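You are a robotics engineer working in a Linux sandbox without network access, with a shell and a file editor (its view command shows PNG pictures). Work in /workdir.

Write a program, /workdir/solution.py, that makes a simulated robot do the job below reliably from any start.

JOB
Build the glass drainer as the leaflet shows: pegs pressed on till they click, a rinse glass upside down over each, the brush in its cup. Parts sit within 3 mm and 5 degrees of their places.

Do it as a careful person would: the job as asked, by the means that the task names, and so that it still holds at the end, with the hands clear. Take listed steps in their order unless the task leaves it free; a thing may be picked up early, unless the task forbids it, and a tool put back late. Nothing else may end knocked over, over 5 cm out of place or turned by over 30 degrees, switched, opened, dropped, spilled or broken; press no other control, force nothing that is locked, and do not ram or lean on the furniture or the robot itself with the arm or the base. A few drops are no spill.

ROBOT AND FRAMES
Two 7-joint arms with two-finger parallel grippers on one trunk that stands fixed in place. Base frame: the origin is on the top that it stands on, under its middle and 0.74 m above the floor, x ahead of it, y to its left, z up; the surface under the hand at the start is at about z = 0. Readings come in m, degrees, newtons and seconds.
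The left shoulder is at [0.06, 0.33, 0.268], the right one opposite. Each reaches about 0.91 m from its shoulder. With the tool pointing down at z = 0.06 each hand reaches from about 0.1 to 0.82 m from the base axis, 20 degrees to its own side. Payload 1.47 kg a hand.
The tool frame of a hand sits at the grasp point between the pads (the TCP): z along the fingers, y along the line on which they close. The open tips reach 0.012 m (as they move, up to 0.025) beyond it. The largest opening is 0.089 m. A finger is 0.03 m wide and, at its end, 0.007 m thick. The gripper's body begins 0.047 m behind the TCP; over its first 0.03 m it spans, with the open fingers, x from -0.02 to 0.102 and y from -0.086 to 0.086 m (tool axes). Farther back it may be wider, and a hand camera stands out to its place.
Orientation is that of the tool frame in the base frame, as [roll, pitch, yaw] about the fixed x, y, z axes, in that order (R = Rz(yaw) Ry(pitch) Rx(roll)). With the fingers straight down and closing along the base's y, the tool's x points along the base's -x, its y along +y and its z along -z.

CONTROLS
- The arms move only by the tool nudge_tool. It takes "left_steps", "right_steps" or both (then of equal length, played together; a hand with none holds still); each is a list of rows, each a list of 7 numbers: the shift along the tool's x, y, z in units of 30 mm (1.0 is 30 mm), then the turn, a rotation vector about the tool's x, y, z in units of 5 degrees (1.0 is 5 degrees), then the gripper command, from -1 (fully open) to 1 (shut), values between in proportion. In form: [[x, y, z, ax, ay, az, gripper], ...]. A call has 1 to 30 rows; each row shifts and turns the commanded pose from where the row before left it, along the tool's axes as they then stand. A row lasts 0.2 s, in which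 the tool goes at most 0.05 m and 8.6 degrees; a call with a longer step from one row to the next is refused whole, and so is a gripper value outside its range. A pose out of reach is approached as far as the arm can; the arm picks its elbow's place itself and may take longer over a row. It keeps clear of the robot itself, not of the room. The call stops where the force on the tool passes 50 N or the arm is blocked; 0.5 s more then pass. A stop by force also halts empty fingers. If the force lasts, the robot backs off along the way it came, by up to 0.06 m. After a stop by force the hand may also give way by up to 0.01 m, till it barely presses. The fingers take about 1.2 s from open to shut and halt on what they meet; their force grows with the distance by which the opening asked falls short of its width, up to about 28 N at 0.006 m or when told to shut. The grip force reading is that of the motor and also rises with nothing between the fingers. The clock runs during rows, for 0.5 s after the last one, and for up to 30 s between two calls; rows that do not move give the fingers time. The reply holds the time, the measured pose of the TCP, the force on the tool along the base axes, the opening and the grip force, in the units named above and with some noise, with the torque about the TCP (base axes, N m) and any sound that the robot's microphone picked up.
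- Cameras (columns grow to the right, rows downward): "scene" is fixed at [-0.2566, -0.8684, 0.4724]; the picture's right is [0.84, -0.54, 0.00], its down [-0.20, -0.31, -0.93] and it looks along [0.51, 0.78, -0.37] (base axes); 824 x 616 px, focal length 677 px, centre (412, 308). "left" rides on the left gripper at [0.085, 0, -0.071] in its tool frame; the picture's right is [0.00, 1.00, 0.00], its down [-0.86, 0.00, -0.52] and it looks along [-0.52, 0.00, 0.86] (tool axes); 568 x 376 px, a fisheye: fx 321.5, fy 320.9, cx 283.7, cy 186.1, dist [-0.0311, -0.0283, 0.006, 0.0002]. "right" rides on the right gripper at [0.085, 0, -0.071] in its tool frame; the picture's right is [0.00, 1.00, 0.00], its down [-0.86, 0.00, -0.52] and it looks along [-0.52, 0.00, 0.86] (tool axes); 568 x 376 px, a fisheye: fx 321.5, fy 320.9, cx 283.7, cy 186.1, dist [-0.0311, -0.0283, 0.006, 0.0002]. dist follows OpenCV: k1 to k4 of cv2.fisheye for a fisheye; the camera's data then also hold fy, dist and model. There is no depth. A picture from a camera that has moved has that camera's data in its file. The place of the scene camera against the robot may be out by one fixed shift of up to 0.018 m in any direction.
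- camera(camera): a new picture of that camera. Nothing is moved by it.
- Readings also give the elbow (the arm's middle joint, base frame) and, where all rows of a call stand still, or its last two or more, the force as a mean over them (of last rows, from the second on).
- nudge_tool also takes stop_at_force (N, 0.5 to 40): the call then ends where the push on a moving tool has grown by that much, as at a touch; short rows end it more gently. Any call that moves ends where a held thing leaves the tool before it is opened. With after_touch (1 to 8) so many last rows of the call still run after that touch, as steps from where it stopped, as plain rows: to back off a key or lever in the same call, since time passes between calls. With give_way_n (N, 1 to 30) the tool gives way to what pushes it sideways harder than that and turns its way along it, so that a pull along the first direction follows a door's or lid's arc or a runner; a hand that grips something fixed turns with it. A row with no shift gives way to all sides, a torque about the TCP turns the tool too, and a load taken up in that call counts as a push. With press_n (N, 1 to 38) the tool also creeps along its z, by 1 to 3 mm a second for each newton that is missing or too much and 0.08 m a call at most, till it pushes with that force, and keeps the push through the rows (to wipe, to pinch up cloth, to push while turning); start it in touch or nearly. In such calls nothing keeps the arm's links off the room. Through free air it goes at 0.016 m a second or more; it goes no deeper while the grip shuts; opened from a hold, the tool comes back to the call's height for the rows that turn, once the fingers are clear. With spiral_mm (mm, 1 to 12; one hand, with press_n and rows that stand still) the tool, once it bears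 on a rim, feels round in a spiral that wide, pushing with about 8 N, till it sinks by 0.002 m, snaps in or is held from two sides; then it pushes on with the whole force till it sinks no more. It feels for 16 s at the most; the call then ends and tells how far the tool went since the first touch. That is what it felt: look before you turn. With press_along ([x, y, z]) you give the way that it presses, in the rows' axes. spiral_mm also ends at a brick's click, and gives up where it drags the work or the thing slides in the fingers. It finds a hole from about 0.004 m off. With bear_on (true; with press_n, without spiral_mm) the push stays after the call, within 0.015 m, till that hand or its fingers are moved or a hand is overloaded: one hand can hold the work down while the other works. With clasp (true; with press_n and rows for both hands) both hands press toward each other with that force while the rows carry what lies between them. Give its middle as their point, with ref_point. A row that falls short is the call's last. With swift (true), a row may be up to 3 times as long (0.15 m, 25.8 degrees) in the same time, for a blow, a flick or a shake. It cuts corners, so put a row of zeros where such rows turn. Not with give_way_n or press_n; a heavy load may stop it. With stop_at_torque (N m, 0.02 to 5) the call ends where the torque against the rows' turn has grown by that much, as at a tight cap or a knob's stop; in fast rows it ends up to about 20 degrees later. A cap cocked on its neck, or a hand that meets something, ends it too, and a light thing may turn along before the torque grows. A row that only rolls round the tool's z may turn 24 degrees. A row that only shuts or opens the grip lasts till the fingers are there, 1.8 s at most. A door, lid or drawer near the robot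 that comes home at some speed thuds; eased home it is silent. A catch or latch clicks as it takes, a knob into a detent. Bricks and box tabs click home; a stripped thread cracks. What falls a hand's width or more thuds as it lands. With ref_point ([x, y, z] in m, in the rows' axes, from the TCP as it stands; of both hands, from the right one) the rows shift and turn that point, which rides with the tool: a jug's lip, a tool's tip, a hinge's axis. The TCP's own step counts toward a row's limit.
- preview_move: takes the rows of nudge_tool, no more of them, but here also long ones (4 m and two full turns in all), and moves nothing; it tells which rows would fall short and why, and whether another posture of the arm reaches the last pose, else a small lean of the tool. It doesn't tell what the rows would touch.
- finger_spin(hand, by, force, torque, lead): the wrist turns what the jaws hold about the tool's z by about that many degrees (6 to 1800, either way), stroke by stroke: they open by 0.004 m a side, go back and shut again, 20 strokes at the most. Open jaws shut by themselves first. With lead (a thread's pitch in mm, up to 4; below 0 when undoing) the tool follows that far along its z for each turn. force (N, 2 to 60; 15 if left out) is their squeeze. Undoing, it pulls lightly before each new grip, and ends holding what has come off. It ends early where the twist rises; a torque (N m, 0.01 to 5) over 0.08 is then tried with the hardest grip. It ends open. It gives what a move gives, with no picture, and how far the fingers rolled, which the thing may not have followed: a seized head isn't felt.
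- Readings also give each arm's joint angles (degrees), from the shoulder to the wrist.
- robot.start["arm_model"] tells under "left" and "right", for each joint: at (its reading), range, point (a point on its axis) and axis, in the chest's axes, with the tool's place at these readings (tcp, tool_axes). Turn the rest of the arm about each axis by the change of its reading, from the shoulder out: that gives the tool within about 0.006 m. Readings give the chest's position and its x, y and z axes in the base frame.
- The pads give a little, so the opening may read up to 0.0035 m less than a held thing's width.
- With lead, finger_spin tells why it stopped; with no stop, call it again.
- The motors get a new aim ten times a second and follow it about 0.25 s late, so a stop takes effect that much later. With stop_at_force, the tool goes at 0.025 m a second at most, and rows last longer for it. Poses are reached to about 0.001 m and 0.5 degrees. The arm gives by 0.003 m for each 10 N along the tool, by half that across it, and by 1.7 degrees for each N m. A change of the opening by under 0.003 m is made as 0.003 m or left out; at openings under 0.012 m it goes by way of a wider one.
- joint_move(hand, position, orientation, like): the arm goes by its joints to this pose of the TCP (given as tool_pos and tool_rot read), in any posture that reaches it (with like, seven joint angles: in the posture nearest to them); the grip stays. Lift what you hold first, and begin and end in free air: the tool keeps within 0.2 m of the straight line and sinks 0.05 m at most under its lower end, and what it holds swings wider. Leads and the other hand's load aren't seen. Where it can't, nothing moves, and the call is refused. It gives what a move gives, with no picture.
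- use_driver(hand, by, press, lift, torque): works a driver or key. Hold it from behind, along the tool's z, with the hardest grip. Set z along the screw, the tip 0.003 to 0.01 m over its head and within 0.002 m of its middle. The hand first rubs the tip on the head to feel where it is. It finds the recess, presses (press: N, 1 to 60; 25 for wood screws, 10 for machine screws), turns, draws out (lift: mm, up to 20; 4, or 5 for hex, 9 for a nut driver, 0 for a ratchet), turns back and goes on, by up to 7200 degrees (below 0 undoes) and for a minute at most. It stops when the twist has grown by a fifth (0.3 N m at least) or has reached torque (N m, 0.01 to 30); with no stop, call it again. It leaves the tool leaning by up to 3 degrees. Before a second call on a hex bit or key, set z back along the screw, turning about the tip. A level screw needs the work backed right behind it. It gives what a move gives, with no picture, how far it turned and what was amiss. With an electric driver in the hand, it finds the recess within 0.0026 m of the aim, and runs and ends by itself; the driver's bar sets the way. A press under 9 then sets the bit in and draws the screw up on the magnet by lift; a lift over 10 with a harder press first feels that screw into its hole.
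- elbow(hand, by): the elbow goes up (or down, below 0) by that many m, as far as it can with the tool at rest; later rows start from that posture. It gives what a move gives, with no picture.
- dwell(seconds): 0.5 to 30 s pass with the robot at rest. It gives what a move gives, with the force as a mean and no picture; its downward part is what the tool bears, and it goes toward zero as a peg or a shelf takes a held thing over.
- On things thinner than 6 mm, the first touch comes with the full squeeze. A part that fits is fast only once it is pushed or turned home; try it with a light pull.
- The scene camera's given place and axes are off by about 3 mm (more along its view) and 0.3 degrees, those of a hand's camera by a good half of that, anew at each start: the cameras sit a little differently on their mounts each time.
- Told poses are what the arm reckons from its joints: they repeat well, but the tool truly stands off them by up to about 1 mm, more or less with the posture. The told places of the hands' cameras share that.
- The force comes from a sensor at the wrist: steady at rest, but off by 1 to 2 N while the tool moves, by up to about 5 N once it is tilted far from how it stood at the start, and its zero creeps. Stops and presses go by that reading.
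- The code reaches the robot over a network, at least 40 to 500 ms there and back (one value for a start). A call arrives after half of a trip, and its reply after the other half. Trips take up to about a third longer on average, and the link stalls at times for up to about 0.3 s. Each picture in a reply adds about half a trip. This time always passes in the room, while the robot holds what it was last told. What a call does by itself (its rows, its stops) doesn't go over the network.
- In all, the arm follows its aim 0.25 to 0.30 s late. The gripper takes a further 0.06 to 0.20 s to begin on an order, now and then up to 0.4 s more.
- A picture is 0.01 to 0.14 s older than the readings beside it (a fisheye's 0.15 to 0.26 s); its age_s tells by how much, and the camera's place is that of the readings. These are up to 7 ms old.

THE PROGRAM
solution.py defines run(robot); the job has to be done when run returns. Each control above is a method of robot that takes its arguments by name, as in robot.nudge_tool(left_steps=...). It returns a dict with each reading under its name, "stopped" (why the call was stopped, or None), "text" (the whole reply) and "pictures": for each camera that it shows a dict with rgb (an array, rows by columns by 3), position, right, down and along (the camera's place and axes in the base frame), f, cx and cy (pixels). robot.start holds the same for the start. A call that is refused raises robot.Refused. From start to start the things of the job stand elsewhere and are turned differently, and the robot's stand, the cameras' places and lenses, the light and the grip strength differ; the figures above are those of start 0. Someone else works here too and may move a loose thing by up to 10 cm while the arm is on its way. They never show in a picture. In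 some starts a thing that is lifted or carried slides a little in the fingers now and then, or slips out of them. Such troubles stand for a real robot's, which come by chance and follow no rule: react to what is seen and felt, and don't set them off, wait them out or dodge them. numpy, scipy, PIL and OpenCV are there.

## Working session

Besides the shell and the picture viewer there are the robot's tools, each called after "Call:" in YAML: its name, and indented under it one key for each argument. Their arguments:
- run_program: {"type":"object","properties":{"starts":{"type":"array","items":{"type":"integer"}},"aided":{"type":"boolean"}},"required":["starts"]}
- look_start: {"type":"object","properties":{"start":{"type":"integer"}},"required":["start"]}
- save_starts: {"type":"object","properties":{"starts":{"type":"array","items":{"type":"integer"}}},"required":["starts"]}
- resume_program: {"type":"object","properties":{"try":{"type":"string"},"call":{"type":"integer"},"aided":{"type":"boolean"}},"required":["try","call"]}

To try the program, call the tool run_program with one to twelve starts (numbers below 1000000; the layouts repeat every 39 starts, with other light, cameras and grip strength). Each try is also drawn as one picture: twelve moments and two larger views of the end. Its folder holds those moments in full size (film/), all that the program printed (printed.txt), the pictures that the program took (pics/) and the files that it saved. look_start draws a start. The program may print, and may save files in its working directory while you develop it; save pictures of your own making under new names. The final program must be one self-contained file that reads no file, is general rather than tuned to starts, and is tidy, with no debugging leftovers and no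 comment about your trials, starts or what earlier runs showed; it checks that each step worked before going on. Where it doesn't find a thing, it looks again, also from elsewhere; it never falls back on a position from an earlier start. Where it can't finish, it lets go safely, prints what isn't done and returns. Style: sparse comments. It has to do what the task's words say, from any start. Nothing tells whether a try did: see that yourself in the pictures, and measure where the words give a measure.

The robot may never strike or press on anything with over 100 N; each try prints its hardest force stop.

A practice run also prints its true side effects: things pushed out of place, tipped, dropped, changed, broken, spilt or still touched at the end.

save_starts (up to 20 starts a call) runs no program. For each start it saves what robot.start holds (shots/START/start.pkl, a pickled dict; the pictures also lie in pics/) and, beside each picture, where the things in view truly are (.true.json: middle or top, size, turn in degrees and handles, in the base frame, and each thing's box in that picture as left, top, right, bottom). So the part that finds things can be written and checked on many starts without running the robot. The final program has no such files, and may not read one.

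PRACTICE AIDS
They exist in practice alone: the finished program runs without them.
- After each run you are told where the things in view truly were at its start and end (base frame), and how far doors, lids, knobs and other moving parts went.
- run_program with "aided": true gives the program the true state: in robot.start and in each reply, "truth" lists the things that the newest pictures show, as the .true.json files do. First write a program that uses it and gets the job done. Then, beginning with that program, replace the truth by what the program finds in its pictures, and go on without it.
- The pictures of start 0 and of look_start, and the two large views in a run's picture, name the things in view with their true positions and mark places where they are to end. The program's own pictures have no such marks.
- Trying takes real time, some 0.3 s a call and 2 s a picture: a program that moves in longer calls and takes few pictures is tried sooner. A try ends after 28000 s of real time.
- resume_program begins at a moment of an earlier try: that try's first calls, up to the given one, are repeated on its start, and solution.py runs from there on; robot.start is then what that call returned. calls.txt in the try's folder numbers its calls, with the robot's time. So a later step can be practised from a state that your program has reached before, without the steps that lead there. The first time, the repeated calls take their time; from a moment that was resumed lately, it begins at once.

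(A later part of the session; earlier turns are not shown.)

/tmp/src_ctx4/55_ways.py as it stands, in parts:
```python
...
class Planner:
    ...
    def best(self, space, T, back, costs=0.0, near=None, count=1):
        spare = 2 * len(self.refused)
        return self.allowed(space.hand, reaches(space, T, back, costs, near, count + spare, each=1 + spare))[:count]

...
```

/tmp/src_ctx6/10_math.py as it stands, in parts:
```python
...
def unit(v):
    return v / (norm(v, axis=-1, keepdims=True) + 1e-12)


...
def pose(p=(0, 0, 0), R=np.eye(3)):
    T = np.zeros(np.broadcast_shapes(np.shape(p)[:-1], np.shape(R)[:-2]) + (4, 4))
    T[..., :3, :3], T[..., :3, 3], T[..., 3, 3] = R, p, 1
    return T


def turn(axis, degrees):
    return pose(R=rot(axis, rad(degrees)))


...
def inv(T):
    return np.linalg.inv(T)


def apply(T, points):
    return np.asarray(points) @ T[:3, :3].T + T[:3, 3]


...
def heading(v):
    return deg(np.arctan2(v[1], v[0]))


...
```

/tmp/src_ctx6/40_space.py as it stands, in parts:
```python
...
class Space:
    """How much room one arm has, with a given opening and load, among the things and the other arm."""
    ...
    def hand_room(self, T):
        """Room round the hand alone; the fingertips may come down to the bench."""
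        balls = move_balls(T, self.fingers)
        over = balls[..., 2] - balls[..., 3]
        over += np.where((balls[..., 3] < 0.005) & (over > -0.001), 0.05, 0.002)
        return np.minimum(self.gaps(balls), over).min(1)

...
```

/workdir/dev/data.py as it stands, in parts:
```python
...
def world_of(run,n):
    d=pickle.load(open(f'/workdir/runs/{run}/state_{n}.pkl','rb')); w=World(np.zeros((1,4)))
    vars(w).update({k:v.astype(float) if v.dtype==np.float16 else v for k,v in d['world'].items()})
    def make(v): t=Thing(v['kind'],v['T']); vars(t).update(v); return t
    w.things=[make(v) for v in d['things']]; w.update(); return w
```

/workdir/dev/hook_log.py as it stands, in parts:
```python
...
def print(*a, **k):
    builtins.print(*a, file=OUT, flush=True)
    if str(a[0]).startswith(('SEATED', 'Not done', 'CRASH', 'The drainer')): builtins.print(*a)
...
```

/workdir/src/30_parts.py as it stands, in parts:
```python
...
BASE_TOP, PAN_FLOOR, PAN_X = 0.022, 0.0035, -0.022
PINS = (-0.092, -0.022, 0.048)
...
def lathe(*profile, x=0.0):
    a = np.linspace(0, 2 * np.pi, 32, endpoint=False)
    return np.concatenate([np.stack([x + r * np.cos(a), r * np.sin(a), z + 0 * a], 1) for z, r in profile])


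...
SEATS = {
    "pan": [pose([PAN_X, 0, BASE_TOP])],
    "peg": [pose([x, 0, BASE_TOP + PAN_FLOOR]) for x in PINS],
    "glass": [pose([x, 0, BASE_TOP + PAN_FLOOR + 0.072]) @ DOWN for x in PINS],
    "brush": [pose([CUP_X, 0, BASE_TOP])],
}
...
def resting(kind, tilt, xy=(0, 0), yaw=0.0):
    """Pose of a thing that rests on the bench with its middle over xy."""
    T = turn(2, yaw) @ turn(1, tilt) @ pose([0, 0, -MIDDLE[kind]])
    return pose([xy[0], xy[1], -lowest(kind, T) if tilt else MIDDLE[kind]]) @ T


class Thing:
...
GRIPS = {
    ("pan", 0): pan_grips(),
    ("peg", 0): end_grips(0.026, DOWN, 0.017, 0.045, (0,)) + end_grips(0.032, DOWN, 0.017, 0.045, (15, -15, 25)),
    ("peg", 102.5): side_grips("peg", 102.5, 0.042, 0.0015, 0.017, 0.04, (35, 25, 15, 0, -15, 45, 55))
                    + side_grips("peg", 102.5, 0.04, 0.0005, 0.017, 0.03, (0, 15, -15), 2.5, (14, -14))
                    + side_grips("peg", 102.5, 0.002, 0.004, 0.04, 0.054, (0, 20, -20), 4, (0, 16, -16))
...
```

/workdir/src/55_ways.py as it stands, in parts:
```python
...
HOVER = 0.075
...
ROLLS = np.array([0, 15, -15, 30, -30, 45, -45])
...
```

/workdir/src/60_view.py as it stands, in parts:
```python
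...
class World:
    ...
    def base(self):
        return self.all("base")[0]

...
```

```bash
cd /workdir && cat src/70_fit.py src/75_sight.py
```

```text
# ---------------------------------------------------------------- fitting shapes to pictures

ON_BENCH = np.array([0.02, 0.02, 0, 0, 0, 0.3])
PROPPED = np.array([0.02, 0.02, 0.015, 0.2, 0.2, 0.3])
IN_HAND = np.array([0.004, 0.0002, 0.003, 0.003, 0.06, 0.003])
CAMERA_PLAY = np.array([0.0012, 0.0012, 0.0015, 0.002, 0.002, 0.002])


def meet(things, eye, rays, skip=None):
    """For each ray: at what multiple of it the things are first met, and in which colour."""
    at, colour = np.full(len(rays), np.inf), np.full(len(rays), "", "U5")
    for thing in things:
        local, turned = apply(inv(thing.T), eye), rays @ thing.T[:3, :3]
        for piece in SHAPES[thing.kind]:
            if not piece.hole and (thing, piece) != skip:
                new = piece.met(local, turned)
                colour[new < at], at = piece.colour, np.minimum(at, new)
    return at, colour


class Outline:
    """The points of a thing's outline that a view can show, and how far off the picture has them."""

    def __init__(self, view, thing, others, reach=3):
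        self.view, self.whole, eye, rows = view, 0, view.eye, []
        local, raised = apply(inv(thing.T), eye), lowest(thing.kind, thing.T) > 0.01
        for piece in SHAPES[thing.kind]:
            if piece.hole and thing.seat is not None:
                continue
            points, out = piece.outline(local, 0.014 * norm(local - piece.centre))
            points, out = apply(thing.T, points), out @ thing.T[:3, :3].T
            rays = points - eye + out * 0.009 * norm(points - eye, axis=1)[:, None]
            needed = not piece.hole and piece.colour != "tan"
            keep = np.isinf(meet([thing] * (not piece.hole), eye, rays, (thing, piece))[0])
            self.whole += needed * keep.sum()
            keep &= view.shows(points) & view.shows(eye + rays)
            if keep.any():
                points, out, rays = points[keep], out[keep], rays[keep]
                at, colour = meet([t for t in others if t is not thing], eye, rays)
                uv = view.project(points)
                normals = (view.project(points + 1e-4 * out) - uv) / 1e-4
                offset, strength = view.edges(uv, unit(normals), piece, np.isinf(at), reach)
                in_pan = (colour == "teal") & raised
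                keep = ((at > 1) | in_pan) & (colour != piece.colour)
                columns = points, out, norm(normals, axis=1), offset, strength, needed & (np.isinf(at) | in_pan)
                rows.append(np.column_stack(columns)[keep])
        rows = np.concatenate(rows or [np.zeros((0, 10))])
        self.points, self.out = rows[:, :3], rows[:, 3:6]
        self.scale, self.offset, self.strength, self.bare = rows[:, 6:].T
        self.matched = (self.strength > 0.4) / (1 + (self.offset / (1.2 + 0.0012 * self.scale)) ** 2)

    def slopes(self, frame):
        """Pixels that each point moves outward for each shift along and turn about the frame's axes."""
        out = self.out @ frame[:3, :3]
        return np.hstack([out, np.cross(apply(inv(frame), self.points), out)]) * self.scale[:, None]


class Group:
    """Things that move as one, by about this much along and about a frame's axes; the guides' outlines count."""

    def __init__(self, things, frame=None, play=None, guides=None):
        self.things, self.frame, self.play, self.guides = things, frame, play, guides or things
        if play is None:
            play = PROPPED if things[0].propped else ON_BENCH
        if frame is None:
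            self.frame, self.play = pose(things[0].middle), play * (1, 1, 1, 1, 1, things[0].has_heading)


def screw(values):
    return pose(values[:3]) @ spin(values[3:])


def fit(groups, views, others, reaches=(10, 6, 4, 3), cameras=()):
    """Moves the groups, and the given cameras on their mounts, until the outlines lie on the pictures' edges."""
    play = np.array([group.play for group in groups] + [CAMERA_PLAY] * len(cameras))
    total = np.zeros(play.shape)
    for i, camera in enumerate(cameras, len(groups)):
        total[i] = np.concatenate([camera.error[:3, 3], rotvec(camera.error)]) / CAMERA_PLAY
    total = total.ravel()
    for reach in reaches:
        rows, offsets, weights, spreads = [np.zeros((0, play.size))], [], [], []
        for (i, group), view in itertools.product(enumerate(groups), views):
            for thing in group.guides:
                outline = Outline(view, thing, others, reach)
                row = np.zeros((len(outline.points), *play.shape))
                row[:, i] = outline.slopes(group.frame)
                if view.camera in cameras:
                    row[:, len(groups) + cameras.index(view.camera)] = -outline.slopes(view.T)
                rows.append((row * play).reshape(-1, play.size))
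                offsets += list(outline.offset)
                weights += list(outline.strength * (outline.strength > 0.3))
                spreads += list(np.hypot(0.8, 0.0005 * outline.scale))
        J, offsets, weights, spreads = np.concatenate(rows), np.array(offsets), np.array(weights), np.array(spreads)
        step = np.zeros(play.size)
        for width in (reach, reach / 2, 1.5, 1.5, 1.5):
            w = 0.2 * weights / spreads ** 2 / (1 + ((offsets - J @ step) / (max(width, 1.5) * spreads)) ** 2) ** 2
            step = np.linalg.solve(J.T * w @ J + np.eye(play.size), J.T * w @ offsets - total)
        total += step
        moves = [screw(values) for values in step.reshape(-1, 6) * play]
        for group, move in zip(groups, moves):
            for thing in group.things:
                thing.T = group.frame @ move @ inv(group.frame) @ thing.T
        for camera, move in zip(cameras, moves[len(groups):]):
            camera.error = camera.error @ move


def filling(view, thing, others):
    """The share of a thing's body that a view can show, and the share of that which has its colour."""
    colour = SHAPES[thing.kind][0].colour
    pieces = [piece for piece in SHAPES[thing.kind] if not piece.hole and piece.colour == colour]
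    points = apply(thing.T, np.concatenate([piece.inner for piece in pieces]))
    shown = view.shows(points)
    shown[shown] = meet([t for t in others if t is not thing], view.eye, points[shown] - view.eye)[0] > 1
    own = sample(view.colours[colour], view.project(points))
    return shown.mean(), (own * shown).sum() / max(shown.sum(), 1)


def agreement(views, things, others):
    """The share of the things' outlines that lies on the pictures' edges; None where too little shows."""
    matched = np.concatenate([Outline(view, thing, others).matched for view in views for thing in things])
    return matched.mean() if len(matched) >= 25 else None


# ---------------------------------------------------------------- finding things

KINDS = {"teal": ["pan"], "cream": ["base"], "green": ["glass"], "pale": ["peg", "brush"]}
GIRTH = {"pan": (0.012, 0.06), "base": (0.025, 0.075), "peg": (0.008, 0.028), "brush": (0.009, 0.028), "glass": (0.012, 0.045)}
FAR = 0.8


def placed(values):
    """Poses from rows of x, y and heading, and of z, tilt and roll where these are given."""
    x, y, yaw, z, tilt, roll = np.pad(values, ((0, 0), (0, 6 - values.shape[1]))).T
    return pose(np.stack([x, y, z], 1)) @ turn(2, yaw) @ turn(1, tilt) @ turn(2, roll)


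def cover(view, maps, kind, poses, scale=1.0):
    """How well a thing, with its pieces enlarged by this scale, lies on its colours at each of the poses."""
    total = 0
    for piece in [piece for piece in SHAPES[kind] if not piece.hole]:
        points = piece.centre + scale * (piece.inner - piece.centre)
        uv = view.project(points @ poses[:, :3, :3].swapaxes(1, 2) + poses[:, None, :3, 3])
        total += piece.radius * sample(maps[piece.colour], uv, 0.6).mean(1)
    return total


class Finder:
    """Keeps the world's list of things in line with the pictures."""

    def __init__(self, world):
        self.world, self.views, self.rng = world, [], np.random.default_rng(0)
        self.evidences, self.disturbed = {}, False

    def evidence(self, view, thing):
        """How much of a thing's outline a view bears out (0 to 1); below 0 where it speaks against the thing."""
        things, eye = self.world.things, view.eye
        shown, filled = filling(view, thing, things)
        if not shown or norm(thing.middle - eye) > FAR:
            return 0.0
        if shown > 0.35 and filled < 0.4:
            return -1.0
        outline = Outline(view, thing, things)
        due = (outline.bare > 0) & self.world.backs(eye, outline.points - eye)
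        share, matched = due.sum() / max(outline.whole, 1), outline.matched[due].sum() / max(due.sum(), 1)
        return share * matched if matched > 0.6 and filled > 0.65 else -0.5 * (share > 0.35)

    def support(self, thing):
        return sum(max(0, self.evidence(v, thing)) * min(1, 0.4 / norm(thing.middle - v.eye)) ** 2 for v in self.views)

    def search(self, score, guesses, spread):
        """The pose that scores best, from the guesses on."""
        spread = np.array([spread, spread, 60, spread, 60, 60])[:guesses.shape[1]]
        for shrink in np.geomspace(0.25, 0.04, len(spread)):
            best = guesses[np.argsort(score(placed(guesses)))[-25:]]
            guesses = np.repeat(best, 16, 0) + self.rng.normal(size=(400, len(spread))) * spread * shrink
        return placed(guesses)[np.argmax(score(placed(guesses)))]

    def leftovers(self, view):
        """Where a view should show bare bench or pan, and its colour maps with all else left in doubt."""
        rays = view.camera.rays[1::3, 1::3] @ view.T[:3, :3].T
        met = meet(self.world.things, view.eye, rays.reshape(-1, 3))[1].reshape(rays.shape[:2])
        known, bench = (cv2.resize(mask.astype(np.uint8), view.free.shape[::-1]) for mask in
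                        (~np.isin(met, ("", "teal")), self.world.backs(view.eye, rays)))
        fresh = (view.free > 0) & (bench > cv2.dilate(known, disc(7)))
        doubt = np.maximum(0.6 * view.colours["solid"], 0.6 - view.free)
        return fresh, {name: np.where(fresh, image, doubt) for name, image in view.colours.items()}

    def guess(self, view, maps, kind, rest, ray):
        """The thing at rest on the bench that best covers the colour met along the ray."""
        T, piece = resting(kind, rest), SHAPES[kind][0]
        centre, spread = apply(T, piece.centre), 0.7 * piece.radius
        T = pose(-centre * (1, 1, 0)) @ T
        seed = view.eye + ray * (centre[2] - view.eye[2]) / ray[2]
        guesses = seed + self.rng.uniform(-1, 1, (1500, 3)) * (spread, spread, 180)
        return Thing(kind, self.search(lambda poses: cover(view, maps, kind, poses @ T), guesses, spread) @ T)

    def guess_propped(self, view, kind, ray):
        """The same for a thing in any pose, by the last few views; both ways round."""
        seen, T = [(v, self.leftovers(v)[1]) for v in self.views[-3:]], pose(-MIDDLE[kind] * Z)
        spread, n = 0.5 * SHAPES[kind][0].radius, 6000
        seeds = view.eye + ray * (self.rng.uniform(0.015, 0.11, (n, 1)) - view.eye[2]) / ray[2]
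        x, y, z = (seeds + self.rng.normal(size=(n, 3)) * spread).T
        yaw, tilt, roll = self.rng.uniform(-180, 180, (3, n))

        def score(poses):
            fills = [cover(v, maps, kind, poses @ T, 1.1) - 0.6 * cover(v, maps, kind, poses @ T, 1.4) for v, maps in seen]
            return sum(fills) + np.minimum(0, lowest(kind, poses @ T))

        best = [self.search(score, guesses, spread) for guesses in np.split(np.column_stack([x, y, yaw, z, tilt, roll]), 3)]
        return [Thing(kind, P @ flip @ T) for P in best for flip in (np.eye(4), DOWN)]

    def borne(self, thing):
        """Whether a part is so near something that it could lean or lie on it."""
        balls = move_balls(thing.T[None], BALLS[thing.kind])[0]
        others = Solids(FIXTURES + [t for t in self.world.things if t is not thing])
        return (others.distance(balls[:, :3]) - balls[:, 3]).min() < 0.015 and lowest(thing.kind, thing.T) > -0.005

    def relocate(self, view, things):
        """Searches a view for things that were shifted as one."""
        centre = things[0].middle * (1, 1, 0)
        points = np.concatenate([apply(t.T, piece.inner) for t in things for piece in SHAPES[t.kind] if not piece.hole])
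        colours = meet(things, view.eye, points - view.eye)[1]

        def score(poses):
            uv = view.project((points - centre) @ poses[:, :3, :3].swapaxes(1, 2) + poses[:, None, :3, 3])
            return sum(sample(view.colours[colour], uv[:, colours == colour], 0.4).sum(1) for colour in set(colours))

        shift = self.search(score, centre + self.rng.uniform(-1, 1, (3000, 3)) * (0.13, 0.13, 45), 0.06) @ pose(-centre)
        for thing in things:
            thing.T = shift @ thing.T

    def admit(self, view, guesses):
        """Adds the guess that the pictures bear out best, if any is good enough; it displaces what it overlaps."""
        things, found = self.world.things, []
        for thing in guesses:
            least = 0.1 if thing.kind in ("leaflet", "base", "pan") else 0.4
            fit([Group([thing])], self.views[-3:] if thing.propped else [view], things)
            if self.evidence(view, thing) > least:
                fit([Group([thing])], self.views, things, (8, 4, 3))
                support = self.support(thing) * (1.0 if thing.rest == RESTS[thing.kind][0] else 0.88)
                if thing.propped:
                    support = 0.75 * self.support(thing) * self.borne(thing)
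                if support > 0.35 and self.evidence(view, thing) > least:
                    found.append((support, thing))
        if found:
            thing = max(found, key=lambda f: f[0])[1]
            things[:] = [t for t in things if t.seat is not None or Solids([thing]).distance(t.middle) > 0] + [thing]
        return bool(found)

    def orient(self, base):
        """Turns the base about if the dark cup is at its other end."""
        spots = lathe((BASE_TOP + 0.006, 0.01), x=CUP_X)
        ends = np.array([apply(base.T, spots), apply(base.T @ turn(2, 180), spots)])
        lights = [sample(v.light, v.project(ends)).mean(1) for v in self.views if v.shows(ends).all()]
        if sum(cup - far for cup, far in lights) > 0:
            base.T = base.T @ turn(2, 180)
        return bool(lights)

    def find_leaflet(self, view):
        world = self.world
        foot = np.array([(x, y, 0, 1) for x in np.linspace(-0.195, 0.195, 9) for y in (-0.08, 0, 0.08)]).T
        front = np.array([(x, -0.115, 0, 1) for x in np.linspace(-0.2, 0.2, 9)]).T
        sides = np.array([(x, y, 0, 1) for x in (-0.23, 0.23) for y in (-0.085, -0.05, 0, 0.06)]).T
        wood = cv2.blur((world.wood > 0).astype(np.float32), (2, 2))

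        def score(poses):
            under, before, beside = (sample(wood, cell_of((poses @ p).swapaxes(1, 2))).mean(1) for p in (foot, front, sides))
            return before + beside - 4 * under

        cells = CELLS[(world.wood == 0) & (depth_in(world.bench_depth == 0) < 0.05) & (depth_in(world.wood == 0) > 0.05)]
        if len(cells):
            guesses = self.rng.choice(cells, 12000) + self.rng.uniform(-180, 180, (12000, 1)) * Z
            T = self.search(score, guesses, 0.06)
            if score(T[None])[0] > 0.9:
                self.admit(view, [Thing("leaflet", T), Thing("leaflet", T @ turn(2, 180))])

    def discover(self, view):
        """Explains the coloured patches on the bench that no known thing accounts for."""
        world, rays = self.world, view.camera.rays @ view.T[:3, :3].T
        span = (view.eye[2] - 0.02) / np.maximum(-rays[..., 2], 1e-3)
        fresh, maps = self.leftovers(view)
        for colour, kinds in KINDS.items():
            tried = (span > FAR).astype(np.uint8)
            for _ in range(8):
                patch = (fresh & (view.colours[colour] > 0.5)).astype(np.uint8)
                depth = cv2.distanceTransform(cv2.morphologyEx(patch, cv2.MORPH_CLOSE, disc(5)), cv2.DIST_L2, 5)
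                peaks = (depth >= cv2.dilate(depth, disc(9))) & (depth > 3.5) & (tried == 0)
                girth = depth * peaks * span / view.camera.focal[0]
                row, column = np.unravel_index(girth.argmax(), girth.shape)
                if girth[row, column] < 0.008 or kinds[0] in ("base", "pan") and world.all(kinds[0]):
                    break
                cv2.circle(tried, (int(column), int(row)), int(2 * depth[row, column]), 1, -1)
                guesses, ray = [], rays[row, column]
                for kind in [kind for kind in kinds if GIRTH[kind][0] < girth[row, column] < GIRTH[kind][1]]:
                    guesses += [self.guess(view, maps, kind, rest, ray) for rest in RESTS[kind]]
                    if self.disturbed and kind in SEATS and kind in world.missing():
                        guesses += self.guess_propped(view, kind, ray)
                if self.admit(view, guesses):
                    fresh, maps = self.leftovers(view)

    def recheck(self, view, thing):
        """Refits a known thing to a view where that is close or finds it shifted; returns the evidence."""
        before, distance = thing.T, norm(thing.middle - view.eye)
        if distance > FAR or filling(view, thing, self.world.things)[0] < 0.15:
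            return 0.0
        held = self.evidence(view, thing)
        fit([Group([thing])], self.views if thing.propped else [view], self.world.things)
        evidence = self.evidence(view, thing)
        if evidence < 0.3 or distance > 0.25 and evidence < held + 0.25:
            thing.T, evidence = before, held
        return evidence

    def flip(self, glass):
        """Turns a standing glass over if the pictures speak for that."""
        before, held = glass.T, self.support(glass)
        glass.T = resting("glass", 180 - glass.rest, glass.middle)
        fit([Group([glass])], self.views, self.world.things, (6, 4, 3))
        if self.support(glass) < held * (1.2 if glass.rest else 1.0):
            glass.T = before

    def digest(self, view):
        world = self.world
        self.views.append(view)
        world.absorb(view)
        world.update()
        built = world.assembly if len(world.assembly) > 1 else []
        self.evidences = {thing: self.recheck(view, thing) for thing in world.things if thing not in built}
        doubted = {thing: evidence for thing, evidence in self.evidences.items() if evidence < 0}
        world.things = [thing for thing in world.things if thing not in doubted]
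        if not world.all("leaflet"):
            self.find_leaflet(view)
        self.discover(view)
        for thing, evidence in doubted.items():
            if evidence > -1 and all(norm(thing.middle - t.middle) > 2 * SHAPES[t.kind][0].radius for t in world.all(thing.kind)):
                world.things.append(thing)
        for glass in world.all("glass"):
            if self.evidences.get(glass) and glass.rest in (0, 180) and not glass.propped:
                self.flip(glass)
        for base in [] if built else world.all("base"):
            self.orient(base)
        world.update()

    def calibrate(self):
        """Fits all things and the cameras' places on their mounts to the pictures of a scene at rest."""
        cameras = list(dict.fromkeys(view.camera for view in self.views))
        fit([Group([thing]) for thing in self.world.things], self.views, self.world.things, (8, 4, 3), cameras)


# ---------------------------------------------------------------- looking

VANTAGES = np.array([turn(2, bearing) @ turn(0, slant) @ DOWN @ turn(2, roll)
                     for slant in (8, 25, 42) for bearing in range(0, 360, 30) for roll in range(0, 360, 45)])
WIDE = (24, 14, 8, 4, 3)
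OFF_PLACE = 0.0027


class Sight:
    def __init__(self, body):
        self.body, self.world, self.finder = body, body.world, Finder(body.world)

    def touched(self):
        self.finder.views, self.finder.disturbed = [], True

    def snap(self, hand, picture=None):
        view = self.body.view(hand, picture or self.body.picture(hand))
        self.finder.digest(view)
        return view

    def look(self, target, distance, hands=HANDS, unlike=()):
        """A picture of the target from the easiest place that differs from the given views, or None."""
        body, found = self.body, []
        cameras = np.concatenate([pose(target) @ VANTAGES @ pose(-distance * s * Z) @ turn(0, -6) for s in (1, 1.35)])
        T, eyes = cameras @ inv(MOUNT), cameras[:, :3, 3]
        costs = 2 * (1 + T[:, 2, 2]) + 0.5 * (np.arange(len(T)) >= len(VANTAGES)) + 15 * np.maximum(0, 0.15 - T[:, 0, 3])
        for view in unlike:
            costs += 4 * np.exp(30 * (unit(eyes - target) @ unit(view.eye - target) - 1))
        tall = Solids(FIXTURES + self.world.all("leaflet"))
        costs += 6 * (tall.distance(np.linspace(target + 0.02 * Z, eyes, 14)[1:]).min(0) < 0.015)
        for hand in hands:
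            space = body.space(hand, alone=True)
            found += [(r.cost, hand, r) for r in reaches(space, T, 0 * Z, costs, body.joints(hand), 2)]
        for _, hand, reach in sorted(found, key=lambda f: f[0]):
            try:
                body.travel(hand, reach.q)
            except Mishap:
                continue
            return self.snap(hand)
        return None

    def explore(self, near=None):
        """Looks again and again where the bench is least known, and yields after each picture."""
        world, tried = self.world, np.zeros(CELLS.shape[:2])
        weight = 1 if near is None else 1 + 6 * np.exp(-norm((CELLS - near)[..., :2], axis=2) / 0.15)
        for _ in range(24):
            need = world.unexplored() * 0.4 ** tried
            coarse, fine = (cv2.GaussianBlur(need, (0, 0), sigma) for sigma in (8, 3))
            need = coarse * weight * (coarse > 0.14)
            if not need.any() and world.missing():
                need = fine * weight * (fine > 0.1)
            if not need.any():
                return
            target = CELLS.reshape(-1, 3)[need.argmax()]
            tried += norm(CELLS - target, axis=2) < (0.17 if coarse.max() > 0.14 else 0.1)
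            if self.look(target, 0.46, unlike=[view for view in self.finder.views if view.shows(target)]):
                yield

    def begin(self):
        body = self.body
        for hand in HANDS:
            self.snap(hand, body.robot.start["pictures"][hand])
        for hand in HANDS:
            T = body.pose(hand)
            body.slide(hand, pose(max(0.0, 0.36 - T[2, 3]) * Z) @ T)
            self.snap(hand)
        self.finder.calibrate()
        for _ in self.explore():
            self.finder.calibrate()
        views = []
        for hand in HANDS:
            for base in self.world.all("base"):
                views += filter(None, [self.look(base.middle, 0.24, [hand], views)])
                self.finder.calibrate()

    def search(self, near=None):
        """Looks over the bench afresh until nothing is missing, first near the given place."""
        self.touched()
        self.world.clear[:] = 0
        for _ in self.explore(near):
            if not self.world.missing():
                break

    def study(self, part):
        """Looks at a part from several sides and finds its pose anew from all those views."""
        world, views = self.world, []
        self.touched()
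        for _ in range(3):
            views += filter(None, [self.look(part.middle, 0.25, unlike=views)])
        for thing in world.all(part.kind):
            if views and thing.seat is None and norm(thing.middle - part.middle) < 0.04:
                world.things.remove(thing)
        for view in views:
            self.finder.discover(view)

    def confirm(self, hand, thing):
        self.snap(hand)
        if self.finder.evidences.get(thing, 0) < 0 or thing not in self.world.things:
            raise Mishap(f"the {thing.kind} is not where it was")

    def check_hold(self, hand):
        """Sees how the part sits in the fingers now; returns the view of all else."""
        body, hold, picture = self.body, self.body.holds[hand], self.body.picture(hand)
        view, tool, thing = body.view(hand, picture, mask_load=False), body.pose(hand), hold.thing
        best, seen = 0.5, hold.G
        for reaches in ((6, 4, 3), WIDE):
            thing.T = tool @ inv(hold.G)
            fit([Group([thing], tool, IN_HAND)], [view], self.world.things, reaches)
            match = agreement([view], [thing], self.world.things) or 0
            if match > best:
                best, seen = match + 0.1, inv(thing.T) @ tool
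        # A small shift is as likely the camera's error as a slide.
        shift = norm(load_balls(thing.kind, seen) - body.load(hand), axis=1).max()
        hold.G = inv(between(inv(hold.G), inv(seen), np.interp(shift, (0.002, 0.004), (0.5, 1))))
        return body.view(hand, picture)

    def fit_assembly(self, views, play, reaches):
        """Fits the base with all that is on it, last by what has no play on it; returns the agreement."""
        assembly, things = self.world.assembly, self.world.things
        firm = [thing for thing in assembly if thing.kind in ("base", "peg")]
        fit([Group(assembly, play=play)], views, things, reaches)
        fit([Group(assembly, play=ON_BENCH / 10, guides=firm)], views, things, (4, 3, 3))
        return agreement(views, assembly, things)

    def check_base(self, view):
        """Refines the base's place by a view from above a seat."""
        for play, reaches in ((ON_BENCH / (20, 20, 1, 1, 1, 50), (4, 3)), (ON_BENCH, WIDE)):
            match = self.fit_assembly([view], play, reaches)
            if match is None or match > 0.5:
                return
        raise Mishap("the base is not where it was")

    def check_parts(self, views):
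        """Strikes out what is not on the base. A glass off its place and a part that fell onto a seat count as loose."""
        world, things = self.world, self.world.things

        def fills(part):
            return [filled for shown, filled in (filling(view, part, things) for view in views) if shown > 0.35]

        def found(part):
            fit([Group([part], play=ON_BENCH / 2)], views, things)
            return (agreement(views, [part], things) or 0) > 0.6 and min(fills(part), default=0) > 0.6

        for kind, seat in world.open_seats():
            part = Thing(kind, pose(PEG_TRAVEL * (kind == "peg") * Z) @ world.base.T @ SEATS[kind][seat])
            if kind in world.missing() and all(norm(t.middle - part.middle) > 0.03 for t in world.all(kind)) and found(part):
                things.append(part)
        for part in world.assembly[1:]:
            seated = part.T
            if len(fills(part)) > 1 and max(fills(part)) < 0.25:
                things.remove(part)
            elif part.kind == "glass" and found(part) and gap(part.T, seated)[0] > OFF_PLACE:
                part.seat = None
            else:
                part.T = seated

    def inspect(self, near=None):
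        """Finds the base anew in close views and checks what is on it."""
        world = self.world
        self.touched()
        for _ in range(3):
            views = []
            for _ in range(2):
                for base in world.all("base"):
                    target = base.middle if near is None else (base.middle + near.middle) / 2
                    views += filter(None, [self.look(target, 0.25, unlike=views)])
            if not world.all("base"):
                break
            if views and (self.fit_assembly(views, ON_BENCH, WIDE) or 0) > 0.5:
                return self.check_parts(views)
            view = self.look(world.base.middle, 0.4)
            if view and world.all("base"):
                self.finder.relocate(view, world.assembly)
        raise Mishap("the base is not where it was")
```

```bash
cd /workdir && cat dev/build.sh dev/hook_log.py dev/hook_drop.py dev/data.py dev/summary.sh; ls; ls dev
```

```text
#!/bin/bash
# usage: dev/build.sh [hook ...]
cd /workdir; cat src/*.py > solution.py; for h in "$@"; do cat dev/hook_$h.py >> solution.py; done; python3 -m py_compile solution.py && wc -l solution.py


# ---- dev only: logging
import pickle, time, traceback, sys, builtins
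OUT = open('dev.txt', 'w')
def print(*a, **k):
    builtins.print(*a, file=OUT, flush=True)
    if str(a[0]).startswith(('SEATED', 'Not done', 'CRASH', 'The drainer')): builtins.print(*a)
LOG = []
VERBOSE = 1
class Spy:
    def __init__(s, r):
        s.r, s.start, s.Refused, s.n, s.last = r, r.start, r.Refused, 0, r.start
        if not all(h in r.start.get('pictures', {}) for h in HANDS): s.start = {**r.start, 'pictures': {h: r.camera(camera=h)['pictures'][h] for h in HANDS}}
    def __getattr__(s, name):
        def call(**kw):
            s.n += 1; t = time.time()
            try: out = getattr(s.r, name)(**kw)
            except s.Refused as e:
                s.n -= 1
                print(f'#{s.n} REFUSED', e, {k: np.round(v, 3).tolist() if k != 'hand' else v for k, v in kw.items() if 'steps' not in k}, [s.last.get(h + '_joint angles') for h in HANDS]); raise
            s.last = out if name != 'camera' else {**s.last, **out}
            if name == 'joint_move':
                h = kw['hand']; q = from_reading(h, [kw['like'], out[h + '_joint angles']]); e = link_poses(h, q)[:, 3, :3, 3]
                if norm(e[0] - e[1]) > .03 or abs(q[0] - q[1]).max() > rad(15): print(f'#{s.n} POSTURE OFF', round(norm(e[0] - e[1]), 3), deg(q).round().tolist())
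            if name not in ('camera', 'dwell') and (VERBOSE > 1 or VERBOSE and (out['stopped'] or 'heard' in out['text'] or 'press_n' in kw or 'short' in out['text'])):
                h = kw.get('hand') or ('left' if 'left_steps' in kw else 'right')
                opt = {k: v for k, v in kw.items() if k not in ('left_steps', 'right_steps', 'hand', 'position', 'orientation', 'like', 'press_along')}
                txt = [l for l in out['text'].split('\n') if not l.startswith(('left_', 'right_', 'time', 'chest')) and 'joints allow' not in l]
                txt = [l.split(';')[0].replace('the force on the tool changed by as much as was asked', 'touch') for l in txt]
                fr = sys._getframe(1); who = []
                while fr and len(who) < 8: who.append(fr.f_code.co_name); fr = fr.f_back
                who = [w for w in who if w not in ('nudge', 'slide', 'move', 'walk', 'work', 'run', 'advance', 'command', 'wrapped')][:2]
                print(f"#{s.n} t{out['time']:.0f} {name[:5]} {h[0]} {'<'.join(who)} {opt or ''} p{out[h+'_tool_pos']} F{out[h+'_wrist_force']} w{out[h+'_gripper_width']}", ' '.join(txt)[:300])
            return out
        return call
KIND={'drip pan':'pan','rinse glass':'glass','glass brush':'brush','drying peg':'peg','drainer base':'base','glass drainer leaflet':'leaflet'}
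def stack(k=7):
    fr = sys._getframe(2); who = []
    while fr and len(who) < k: who.append(fr.f_code.co_name); fr = fr.f_back
    return [w for w in who if not w.startswith(('w_', 'wrapped'))]
_view = Body.view
def w_view(self, hand, picture, mask_load=True):
    v = _view(self, hand, picture, mask_load)
    if mask_load:
        LOG.append(dict(n=self.robot.n, hand=hand, reply={k: x for k, x in self.reply.items() if k.startswith(HANDS)}, truth=self.robot.last.get('truth'), who=stack(),
            holds={h: x and (x.thing.kind, x.G, x.width) for h, x in self.holds.items()}, things=[(t.kind, t.T, t.seat) for t in self.world.things],
            cams={h: (c.error, list(c.tones)) for h, c in self.cameras.items()}))
    return v
Body.view = w_view
def err(body, t, frame=None):
    c = [o for o in body.robot.last.get('truth') or [] if KIND.get(o['name']) == t.kind]
    if not c: return ''
    o = min(c, key=lambda o: norm(o['centre'] - t.middle)); d = t.middle - o['centre']
    if frame is not None: d = d @ frame[:3, :3]
    s = 'err%s' % (d * 1000).round(1).tolist()
    if t.kind in ('base', 'pan'): s += ' %.1fdeg' % ((heading(t.T[:3, 0]) - o['yaw'] + 90) % 180 - 90)
    else: s += ' tilt %.0f/%.0f' % (lean(t.T), o['tilt'])
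    return s
def around(cls, name, after=None, before=None):
    f = getattr(cls, name)
    def wrapped(self, *a, **k):
        x = before and before(self, *a, **k)
        try: r = f(self, *a, **k)
        except Mishap:
            if after: after(self, x, None, *a, **k)
            raise
        if after: after(self, x, r, *a, **k)
        return r
    setattr(cls, name, wrapped)
def mm(A, B): return '%s %.1fdeg' % (((inv(A) @ B)[:3, 3] * 1000).round(1).tolist(), gap(A, B)[1])
def listing(b): return ' '.join('%s%s%s' % (t.kind[:2], '' if t.rest == RESTS[t.kind][0] else int(t.rest), str(t.middle[:2].round(3).tolist()).replace(' ', '')) for t in b.world.things if t.seat is None)
around(Sight, 'begin', lambda s, x, r: print('surveyed', len(LOG), listing(s.body), 'missing', s.world.missing(), [err(s.body, t, t.T) for t in s.world.all('base')]))
around(Sight, 'search', lambda s, x, r, *a: print(f'#{s.body.robot.n} searched', len(LOG) - x, listing(s.body), 'missing', s.world.missing()), lambda s, *a: len(LOG))
around(Sight, 'study', lambda s, x, r, p: print(f'#{s.body.robot.n} searched study', [(t.kind, t.middle.round(3).tolist(), t.propped, err(s.body, t)) for t in s.world.things if t.seat is None and norm(t.middle - p.middle) < .06]))
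around(Sight, 'confirm', lambda s, x, r, h, t: print(f'  #{s.body.robot.n} confirm', t.kind, 'ev %.2f' % s.finder.evidences.get(t, 9), 'moved %.1f %.1fdeg' % (gap(x, t.T)[0] * 1000, gap(x, t.T)[1]), err(s.body, t)), lambda s, h, t: t.T)
def w_hold(s, x, v, h):
    hold = s.body.holds[h]
    if hold:
        t = Thing(hold.thing.kind, s.body.pose(h) @ inv(hold.G)); t0 = Thing(t.kind, s.body.pose(h) @ inv(x))
        print(f'  #{s.body.robot.n} hold', t.kind, 'moved', mm(pose(apply(inv(x), MIDDLE[t.kind] * Z)), pose(apply(inv(hold.G), MIDDLE[t.kind] * Z), (inv(hold.G) @ x)[:3, :3])), err(s.body, t), 'was', err(s.body, t0))
around(Sight, 'check_hold', w_hold, lambda s, h: s.body.holds[h].G)
def truth_of(body, t):
    c = [o for o in body.robot.last.get('truth') or [] if KIND.get(o['name']) == t.kind]
    return min(c, key=lambda o: norm(o['centre'] - t.middle)) if c else None
def w_base(s, x, r, v):
    if x is not None and s.world.all('base'):
        B = s.world.base
        print(f'  #{s.body.robot.n} base moved', mm(x, B.T), 'match', np.round(agreement([v], s.world.assembly, s.world.things) or -1, 2), err(s.body, B, B.T))
around(Sight, 'check_base', w_base, lambda s, *a: s.world.base.T)
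def w_parts(s, views):
    w = s.world; B = w.base; out = []
    for t in w.assembly:
        if t.kind == 'glass':
            T = t.T; fit([Group([t], play=ON_BENCH / 2)], views, w.things); d = (t.T - T)[:3, 3] @ B.T[:3, :3]; t.T = T
            o, p = truth_of(s.body, t), truth_of(s.body, Thing('peg', B.T @ SEATS['peg'][t.seat]))
            out.append('g%d %s' % (t.seat, (d[:2] * 1000).round(1).tolist()) + (' true %s' % (((np.array(o['centre']) - p['centre']) @ B.T[:3, :3])[:2] * 1000).round(1).tolist() if o and p else ''))
    print(f'  #{s.body.robot.n} inspect match %.2f' % agreement(views, w.assembly, w.things), err(s.body, B, B.T), *out)
    return list(w.assembly)
around(Sight, 'check_parts', lambda s, x, r, v: [print('MISHAP unseated', t.kind, t in s.world.things) for t in x if t not in s.world.assembly], w_parts)
around(Finder, 'relocate', lambda s, x, r, v, t: print('MISHAP relocated', mm(x, t[0].T)), lambda s, v, t: t[0].T)
around(Body, 'ease_out', lambda s, x, r, h: gap(x[0], s.pose(h))[0] > .003 and print(f'  #{s.robot.n} eased', h, ((s.pose(h) - x[0])[:3, 3] * 1000).round(), '%.3f -> %.3f' % (x[1], s.space(h).room(s.joints(h)[None])[0])), lambda s, h: (s.pose(h), s.space(h).room(s.joints(h)[None])[0]))
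around(Job, 'lower', lambda s, x, r, h, T: print('  lowered', round(s.height(h, T) * 1000, 1)))
around(Job, 'insert', lambda s, x, r, h, T, **k: print('  inserted', r, round(s.height(h, T) * 1000, 1)))
around(Job, 'clasp', lambda s, x, r, h, t, *a: print(f'  #{s.body.robot.n} t{s.body.reply["time"]:.0f} clasp', t.kind, s.body.opening(h), s.body.pose(h)[:3, 3].round(3)))
def w_mishap(self, text):
    Exception.__init__(self, text); print('MISHAP', text)
Mishap.__init__ = w_mishap
def dump_world(w, name):
    im = np.dstack([(w.clutter_gap == 0) * 255, np.clip(w.wood, 0, 2) * 60 + (w.wood > 0) * 80, (w.room_depth > 0) * 80 + w.covered * 170]).astype(np.uint8)
    cv2.imwrite(name, cv2.resize(im[::-1], None, fx=2, fy=2, interpolation=0))
def w_advance(self, *a):
    b = self.body
    small = {k: (v.astype(np.float16) if getattr(v, 'dtype', None) == np.float64 and v.shape == CELLS.shape[:2] else v) for k, v in vars(self.world).items() if k in ('wood', 'clear', 'looks', 'known', 'stood')}
    pickle.dump(dict(world=small, things=[vars(t) for t in self.world.things], asked=b.asked, cams={h: (c.error, c.tones) for h, c in b.cameras.items()}), open(f'state_{b.robot.n}.pkl', 'wb'))
    print(f'== #{b.robot.n} t{b.reply["time"]:.0f} advance', a)
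around(Job, 'advance', None, w_advance)
around(Planner, 'choose', lambda s, x, w, *a: w and print('  way', w.hand, w.thing.kind, w.thing.middle.round(3), 'tilt %.0f' % lean(w.pick.T @ DOWN), 'second' if w.second else 'stop %s' % w.stop[1][:2, 3].round(2) if w.stop else '', 'cost %.1f' % w.cost))
def restore(job, name):
    d = pickle.load(open('/workdir/runs/' + name, 'rb')); job.body.asked = d['asked']
    vars(job.world).update({k: v.astype(float) if v.dtype == np.float16 else v for k, v in d['world'].items()})
    def make(v): t = Thing(v['kind'], v['T']); vars(t).update(v); return t
    job.world.things = [make(v) for v in d['things']]; job.world.update()
    for h, c in job.body.cameras.items(): c.error, c.tones = d['cams'][h]
    job.sight.begin = lambda: None
def run(robot):
    job = Job(Spy(robot)); t = time.time()
    try: MAIN(job)
    except Exception: print('CRASH', traceback.format_exc()[-1200:])
    print('SEATED', sum(t.seat is not None for t in job.world.things), 'calls', job.body.robot.n, 'pictures', len(LOG), 'wall %.0f cpu %.0f' % (time.time() - t, time.process_time()))
    pickle.dump(LOG, open('log.pkl', 'wb')); dump_world(job.world, 'world.png')
MAIN = Job.work

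# ---- dev only: drop parts over the assembly to practise recovery
_seat = Job.seat
DROPPED = set()
def w_seat(self, hand, seat):
    body = self.body; hold = body.holds[hand]; key = (hold.thing.kind, seat)
    rng = np.random.default_rng(int(body.reply['time'] * 10))
    if key not in DROPPED and self.world.all('base') and key in DROPS:
        DROPPED.add(key)
        puts = self.planner.placings(hold.thing, hand, hold.G, hold.width, seat, near=body.joints(hand))
        if puts:
            body.travel(hand, puts[0].q_hover, puts[0].q)
            B = self.world.base.T; local = apply(inv(B), body.pose(hand)[:3, 3])
            shift = B[:3, :3] @ np.array([rng.uniform(-.09, .09) - local[0], rng.uniform(-.035, .035), 0])
            up = pose((0.135 - lowest(hold.thing.kind, body.pose(hand) @ inv(hold.G))) * Z) @ body.pose(hand)
            body.slide(hand, up, pose(shift) @ up)
            print('TEST DROP', key, shift.round(3))
            body.robot.nudge_tool(**{hand + '_steps': [[0, 0, 0, 0, 0, 0, -1]]})
            body.nudge(hand, [np.eye(4)])
    return _seat(self, hand, seat)
Job.seat = w_seat
DROPS = {('peg', 2), ('peg', 1), ('peg', 0), ('glass', 2), ('glass', 1), ('brush', 0)}
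import os, sys, glob, json, pickle, numpy as np, cv2
os.environ['OMP_NUM_THREADS']='1'
NS={}
exec(''.join(open(f).read() for f in sorted(glob.glob('/workdir/src/*.py'))),NS)
globals().update(NS)
KIND={'drip pan':'pan','rinse glass':'glass','glass brush':'brush','drying peg':'peg','drainer base':'base','glass drainer leaflet':'leaflet'}
RUNS=['007_start2','011_start2','011_start0','011_start29','014_start0','014_start29','014_start16','014_start20','014_start21','014_start7']
def from_truth(t):
    k=KIND[t['name']]; tilt=min(RESTS[k],key=lambda r:abs(r-t['tilt']))
    if k=='leaflet': return Thing(k,pose([*t['centre'][:2],0])@turn(2,t['yaw']))
    n=Thing(k,resting(k,tilt,t['centre'][:2],t['yaw'] if tilt not in (0,180) or k in('base','pan') else 0))
    n.up=t['centre'][2]-n.middle[2]
    if abs(n.up)>.003 and k!='base': n.T=pose(n.up*Z)@n.T
    return n
class FakeRobot:
    def __init__(s,r): s.start=r
def entries(run):
    L=pickle.load(open(f'/workdir/runs/{run}/log.pkl','rb'))
    fs=sorted((f for f in glob.glob(f'/workdir/runs/{run}/pics/*.png') if 'scene' not in f), key=lambda f:(int(os.path.basename(f).split('_')[0]),f))
    if len(fs)==len(L)+2: fs=fs[2:]
    assert len(fs)==len(L),(run,len(fs),len(L))
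    for l,f in zip(L,fs):
        assert l['hand'] in f,(l['hand'],f)
        l['file']=f
    return L
def picture(f):
    d=json.load(open(f[:-4]+'.json')); d['rgb']=cv2.imread(f)[...,::-1].copy(); return d
CAMS={}
def body_of(l,key=None,pic=None):
    b=Body.__new__(Body);b.cameras={h:CAMS.setdefault(key,None) or Camera(pic) for h in [key[1]]}; CAMS[key]=b.cameras[key[1]]; b.reply=l['reply']; b.holds={h:x and Hold(Thing(x[0],np.eye(4)),x[1],x[2]) for h,x in (l.get('holds') or dict.fromkeys(HANDS)).items()}
    return b
def view_of(l,mask=True):
    p=picture(l['file']); b=body_of(l,(l['file'].split('/')[-3],l['hand']),p)
    if 'cams' in l: b.cameras[l['hand']].error=l['cams'][l['hand']][0]; b.cameras[l['hand']].tones=list(l['cams'][l['hand']][1])
    v=b.view(l['hand'],p,mask); v.body=b; v.raw=p['rgb']; v.hand=l['hand']; v.log=l; v.name=l['file'].split('/')[-3][4:]+'/'+os.path.basename(l['file'])[:-4]
    if 'cams' in l: v.camera.error=l['cams'][l['hand']][0]
    v.truth=[from_truth(t) for t in (l.get('truth') or []) if t['name'] in KIND]
    return v
def start_views(s):
    r=pickle.load(open(f'/workdir/shots/{s}/start.pkl','rb')); out=[]
    for h in HANDS:
        p=r['pictures'][h]; v=body_of(dict(reply=r),(s,h),p).view(h,p); v.raw=p['rgb']; v.hand=h; v.name=f'{s}/{h}'; out.append(v)
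    return out
def show(v,gamma=.75): return (255*(v.raw[...,::-1]/255.)**gamma).astype(np.uint8).copy()
def tile(t,cols,name):
    H=max(i.shape[0] for i in t); W=max(i.shape[1] for i in t)
    t=[np.pad(i if i.ndim==3 else np.dstack([i]*3),((0,H-i.shape[0]),(0,W-i.shape[1]),(0,0))) for i in t]
    while len(t)%cols: t.append(t[0]*0)
    cv2.imwrite('/workdir/view/'+name,np.vstack([np.hstack(t[r*cols:r*cols+cols]) for r in range(len(t)//cols)]))
def label(im,s): cv2.putText(im,s,(5,16),0,.5,(0,255,255),1); return im
def draw(v,things,sc=1,im=None,col=(0,0,255)):
    im=cv2.resize(show(v),None,fx=sc,fy=sc,interpolation=cv2.INTER_CUBIC) if im is None else im
    for t in things:
        eye=apply(inv(t.T),v.eye)
        for p in SHAPES[t.kind]:
            P,_=p.outline(eye,norm(eye-p.centre)*.012)
            for u in (v.project(apply(t.T,P))+.5)*sc-.5: cv2.circle(im,tuple(np.round(u).astype(int).tolist()),1,col,-1 if sc>1 else 0)
    return im

def selfcal(r):
    L=entries(r); k=next((i for i,l in enumerate(L) if l['who'][1] not in('begin','look')),len(L))
    V=[view_of(l) for l in L[:k]]; tr=[]
    for v in V:
        for t in v.truth:
            if not any(norm(t.middle-o.middle)<.02 and o.kind==t.kind for o in tr): tr.append(t)
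    th=[Thing(t.kind,t.T.copy()) for t in tr]
    fit([Group([t]) for t in th],V,th,cameras=[CAMS[r,h] for h in HANDS])
    return L[k:],th

def things_of(l):
    out=[]
    for k,T,seat in l['things']: t=Thing(k,T); t.seat=seat; out.append(t)
    return out
def held(v):
    h=v.body.holds[v.hand]; return Thing(h.thing.kind,v.body.pose(v.hand)@inv(h.G))
def world_of(run,n):
    d=pickle.load(open(f'/workdir/runs/{run}/state_{n}.pkl','rb')); w=World(np.zeros((1,4)))
    vars(w).update({k:v.astype(float) if v.dtype==np.float16 else v for k,v in d['world'].items()})
    def make(v): t=Thing(v['kind'],v['T']); vars(t).update(v); return t
    w.things=[make(v) for v in d['things']]; w.update(); return w
#!/bin/bash
# usage: summary.sh runprefix
cd /workdir
for r in runs/$1*; do echo "$r: $(grep -h '^SEATED' $r/dev.txt) | $(grep -h '^MISHAP' $r/dev.txt | sed 's/MISHAP //; s/the //g' | sort | uniq -c | awk '{$1=$1};1' | tr '\n' ';')"; done
__pycache__
dev
pics
runs
shots
solution.py
src
start0
view
bias.py
bias2.py
brush.py
build.sh
bundle.py
caps.py
data.py
det.py
fk0.py
geo.py
hook_drop.py
hook_log.py
hook_x.py
insp.py
k.py
layouts.py
mini.py
mont.py
offline.py
pan.py
reloc.py
res.pkl
resid.py
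resid2.py
resid3.py
sheet.py
show.sh
single.py
summary.sh
top.py
```

```bash
cd /workdir && cp -r src /tmp/src_ctx7 && cat /tmp/sub.py && cat > dev/inpan.py <<'EOF'
from data import *
import data, sys
w=world_of('023_start24',149)
B=w.base.T
rng=np.random.default_rng(1)
pan=Thing('pan',B@SEATS['pan'][0]); pan.seat=0
pts=np.concatenate([lathe((z,r)) for z,r in [(0,.02),(.003,.02),(.009,.0165),(.015,.0127),(.021,.009),(.03,.009),(.04,.009),(.052,.0086),(.056,.005)]])
def sample_pose(seated):
    while True:
        T=pose([0,0,BASE_TOP+PAN_FLOOR])@resting('peg',102.5,(rng.uniform(-.11,.07),rng.uniform(-.04,.04)),rng.uniform(0,360))
        P=apply(T,pts)
        low=P[P[:,2]<BASE_TOP+.017]
        if (abs(low[:,1])>.040).any() or (abs(low[:,0]-PAN_X)>.106).any(): continue
        low=P[P[:,2]<.048]
        ok=True
        for i,x in enumerate(PINS):
            d=np.hypot(low[:,0]-x,low[:,1])
            a=apply(inv(T),[[x,0,z] for z in (.03,.036,.044)])
            if (d<.0045).any() or ((a[:,2]>0)&(a[:,2]<.056)&(np.hypot(a[:,0],a[:,1])<np.interp(a[:,2],[0,.003,.021,.056],[.02,.02,.009,.009]))).any(): ok=False
            if i in seated:
                d=np.hypot(P[:,0]-x,P[:,1])
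                if (d<np.interp(P[:,2]-.0255,[0,.003,.021,.056],[.02,.02,.009,.009])).any(): ok=False
        if ok: return T
for seated in ([],[2],[2,1]):
    th=[w.base,pan]
    for i in seated:
        t=Thing('peg',B@SEATS['peg'][i]); t.seat=i; th.append(t)
    w.things=th
    res=[];best=[]
    for _ in range(120):
        t=Thing('peg',B@sample_pose(seated))
        rooms=[]
        for g in GRIPS['peg',102.5]:
            T=t.T@turn(2,heading(-t.T[2])+ROLLS)@g.T
            back=HOVER*unit(Z-T[:,:3,2])
            sp=Space(w,'right',g.opening); sp.neighbour=sp.neighbour+100
            rooms.append(np.min([sp.hand_room(pose(back*s)@T) for s in (0,.1,.25,.5)],0).max())
        res.append(max(rooms)); best.append((round(GRIPS['peg',102.5][int(np.argmax(rooms))].width,3)))
    res=np.array(res)
    print(seated,[ (th_,round((res>th_).mean(),2)) for th_ in (.005,.003,.002,.0015,.001)], {k:best.count(k) for k in set(best)})
EOF
cd dev && time python3 inpan.py
```

```text
def sub(p, *pairs):
    s=open(p).read()
    for a,b in pairs:
        assert s.count(a)==1,(p,a,s.count(a))
        s=s.replace(a,b)
    open(p,'w').write(s)
def cut(p,a,b,new):
    s=open(p).read(); i=s.index(a); j=s.index(b,i) if b else len(s)
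    open(p,'w').write(s[:i]+new+s[j:])
[] [(0.005, np.float64(0.32)), (0.003, np.float64(0.57)), (0.002, np.float64(0.73)), (0.0015, np.float64(0.87)), (0.001, np.float64(0.97))] {0.04: 101, 0.017: 3, 0.056: 16}
[2] [(0.005, np.float64(0.32)), (0.003, np.float64(0.54)), (0.002, np.float64(0.78)), (0.0015, np.float64(0.83)), (0.001, np.float64(0.91))] {0.04: 110, 0.056: 10}
[2, 1] [(0.005, np.float64(0.15)), (0.003, np.float64(0.34)), (0.002, np.float64(0.48)), (0.0015, np.float64(0.59)), (0.001, np.float64(0.68))] {0.04: 93, 0.017: 6, 0.056: 21}
real	0m26.392s
user	0m26.355s
sys	0m0.104s
```

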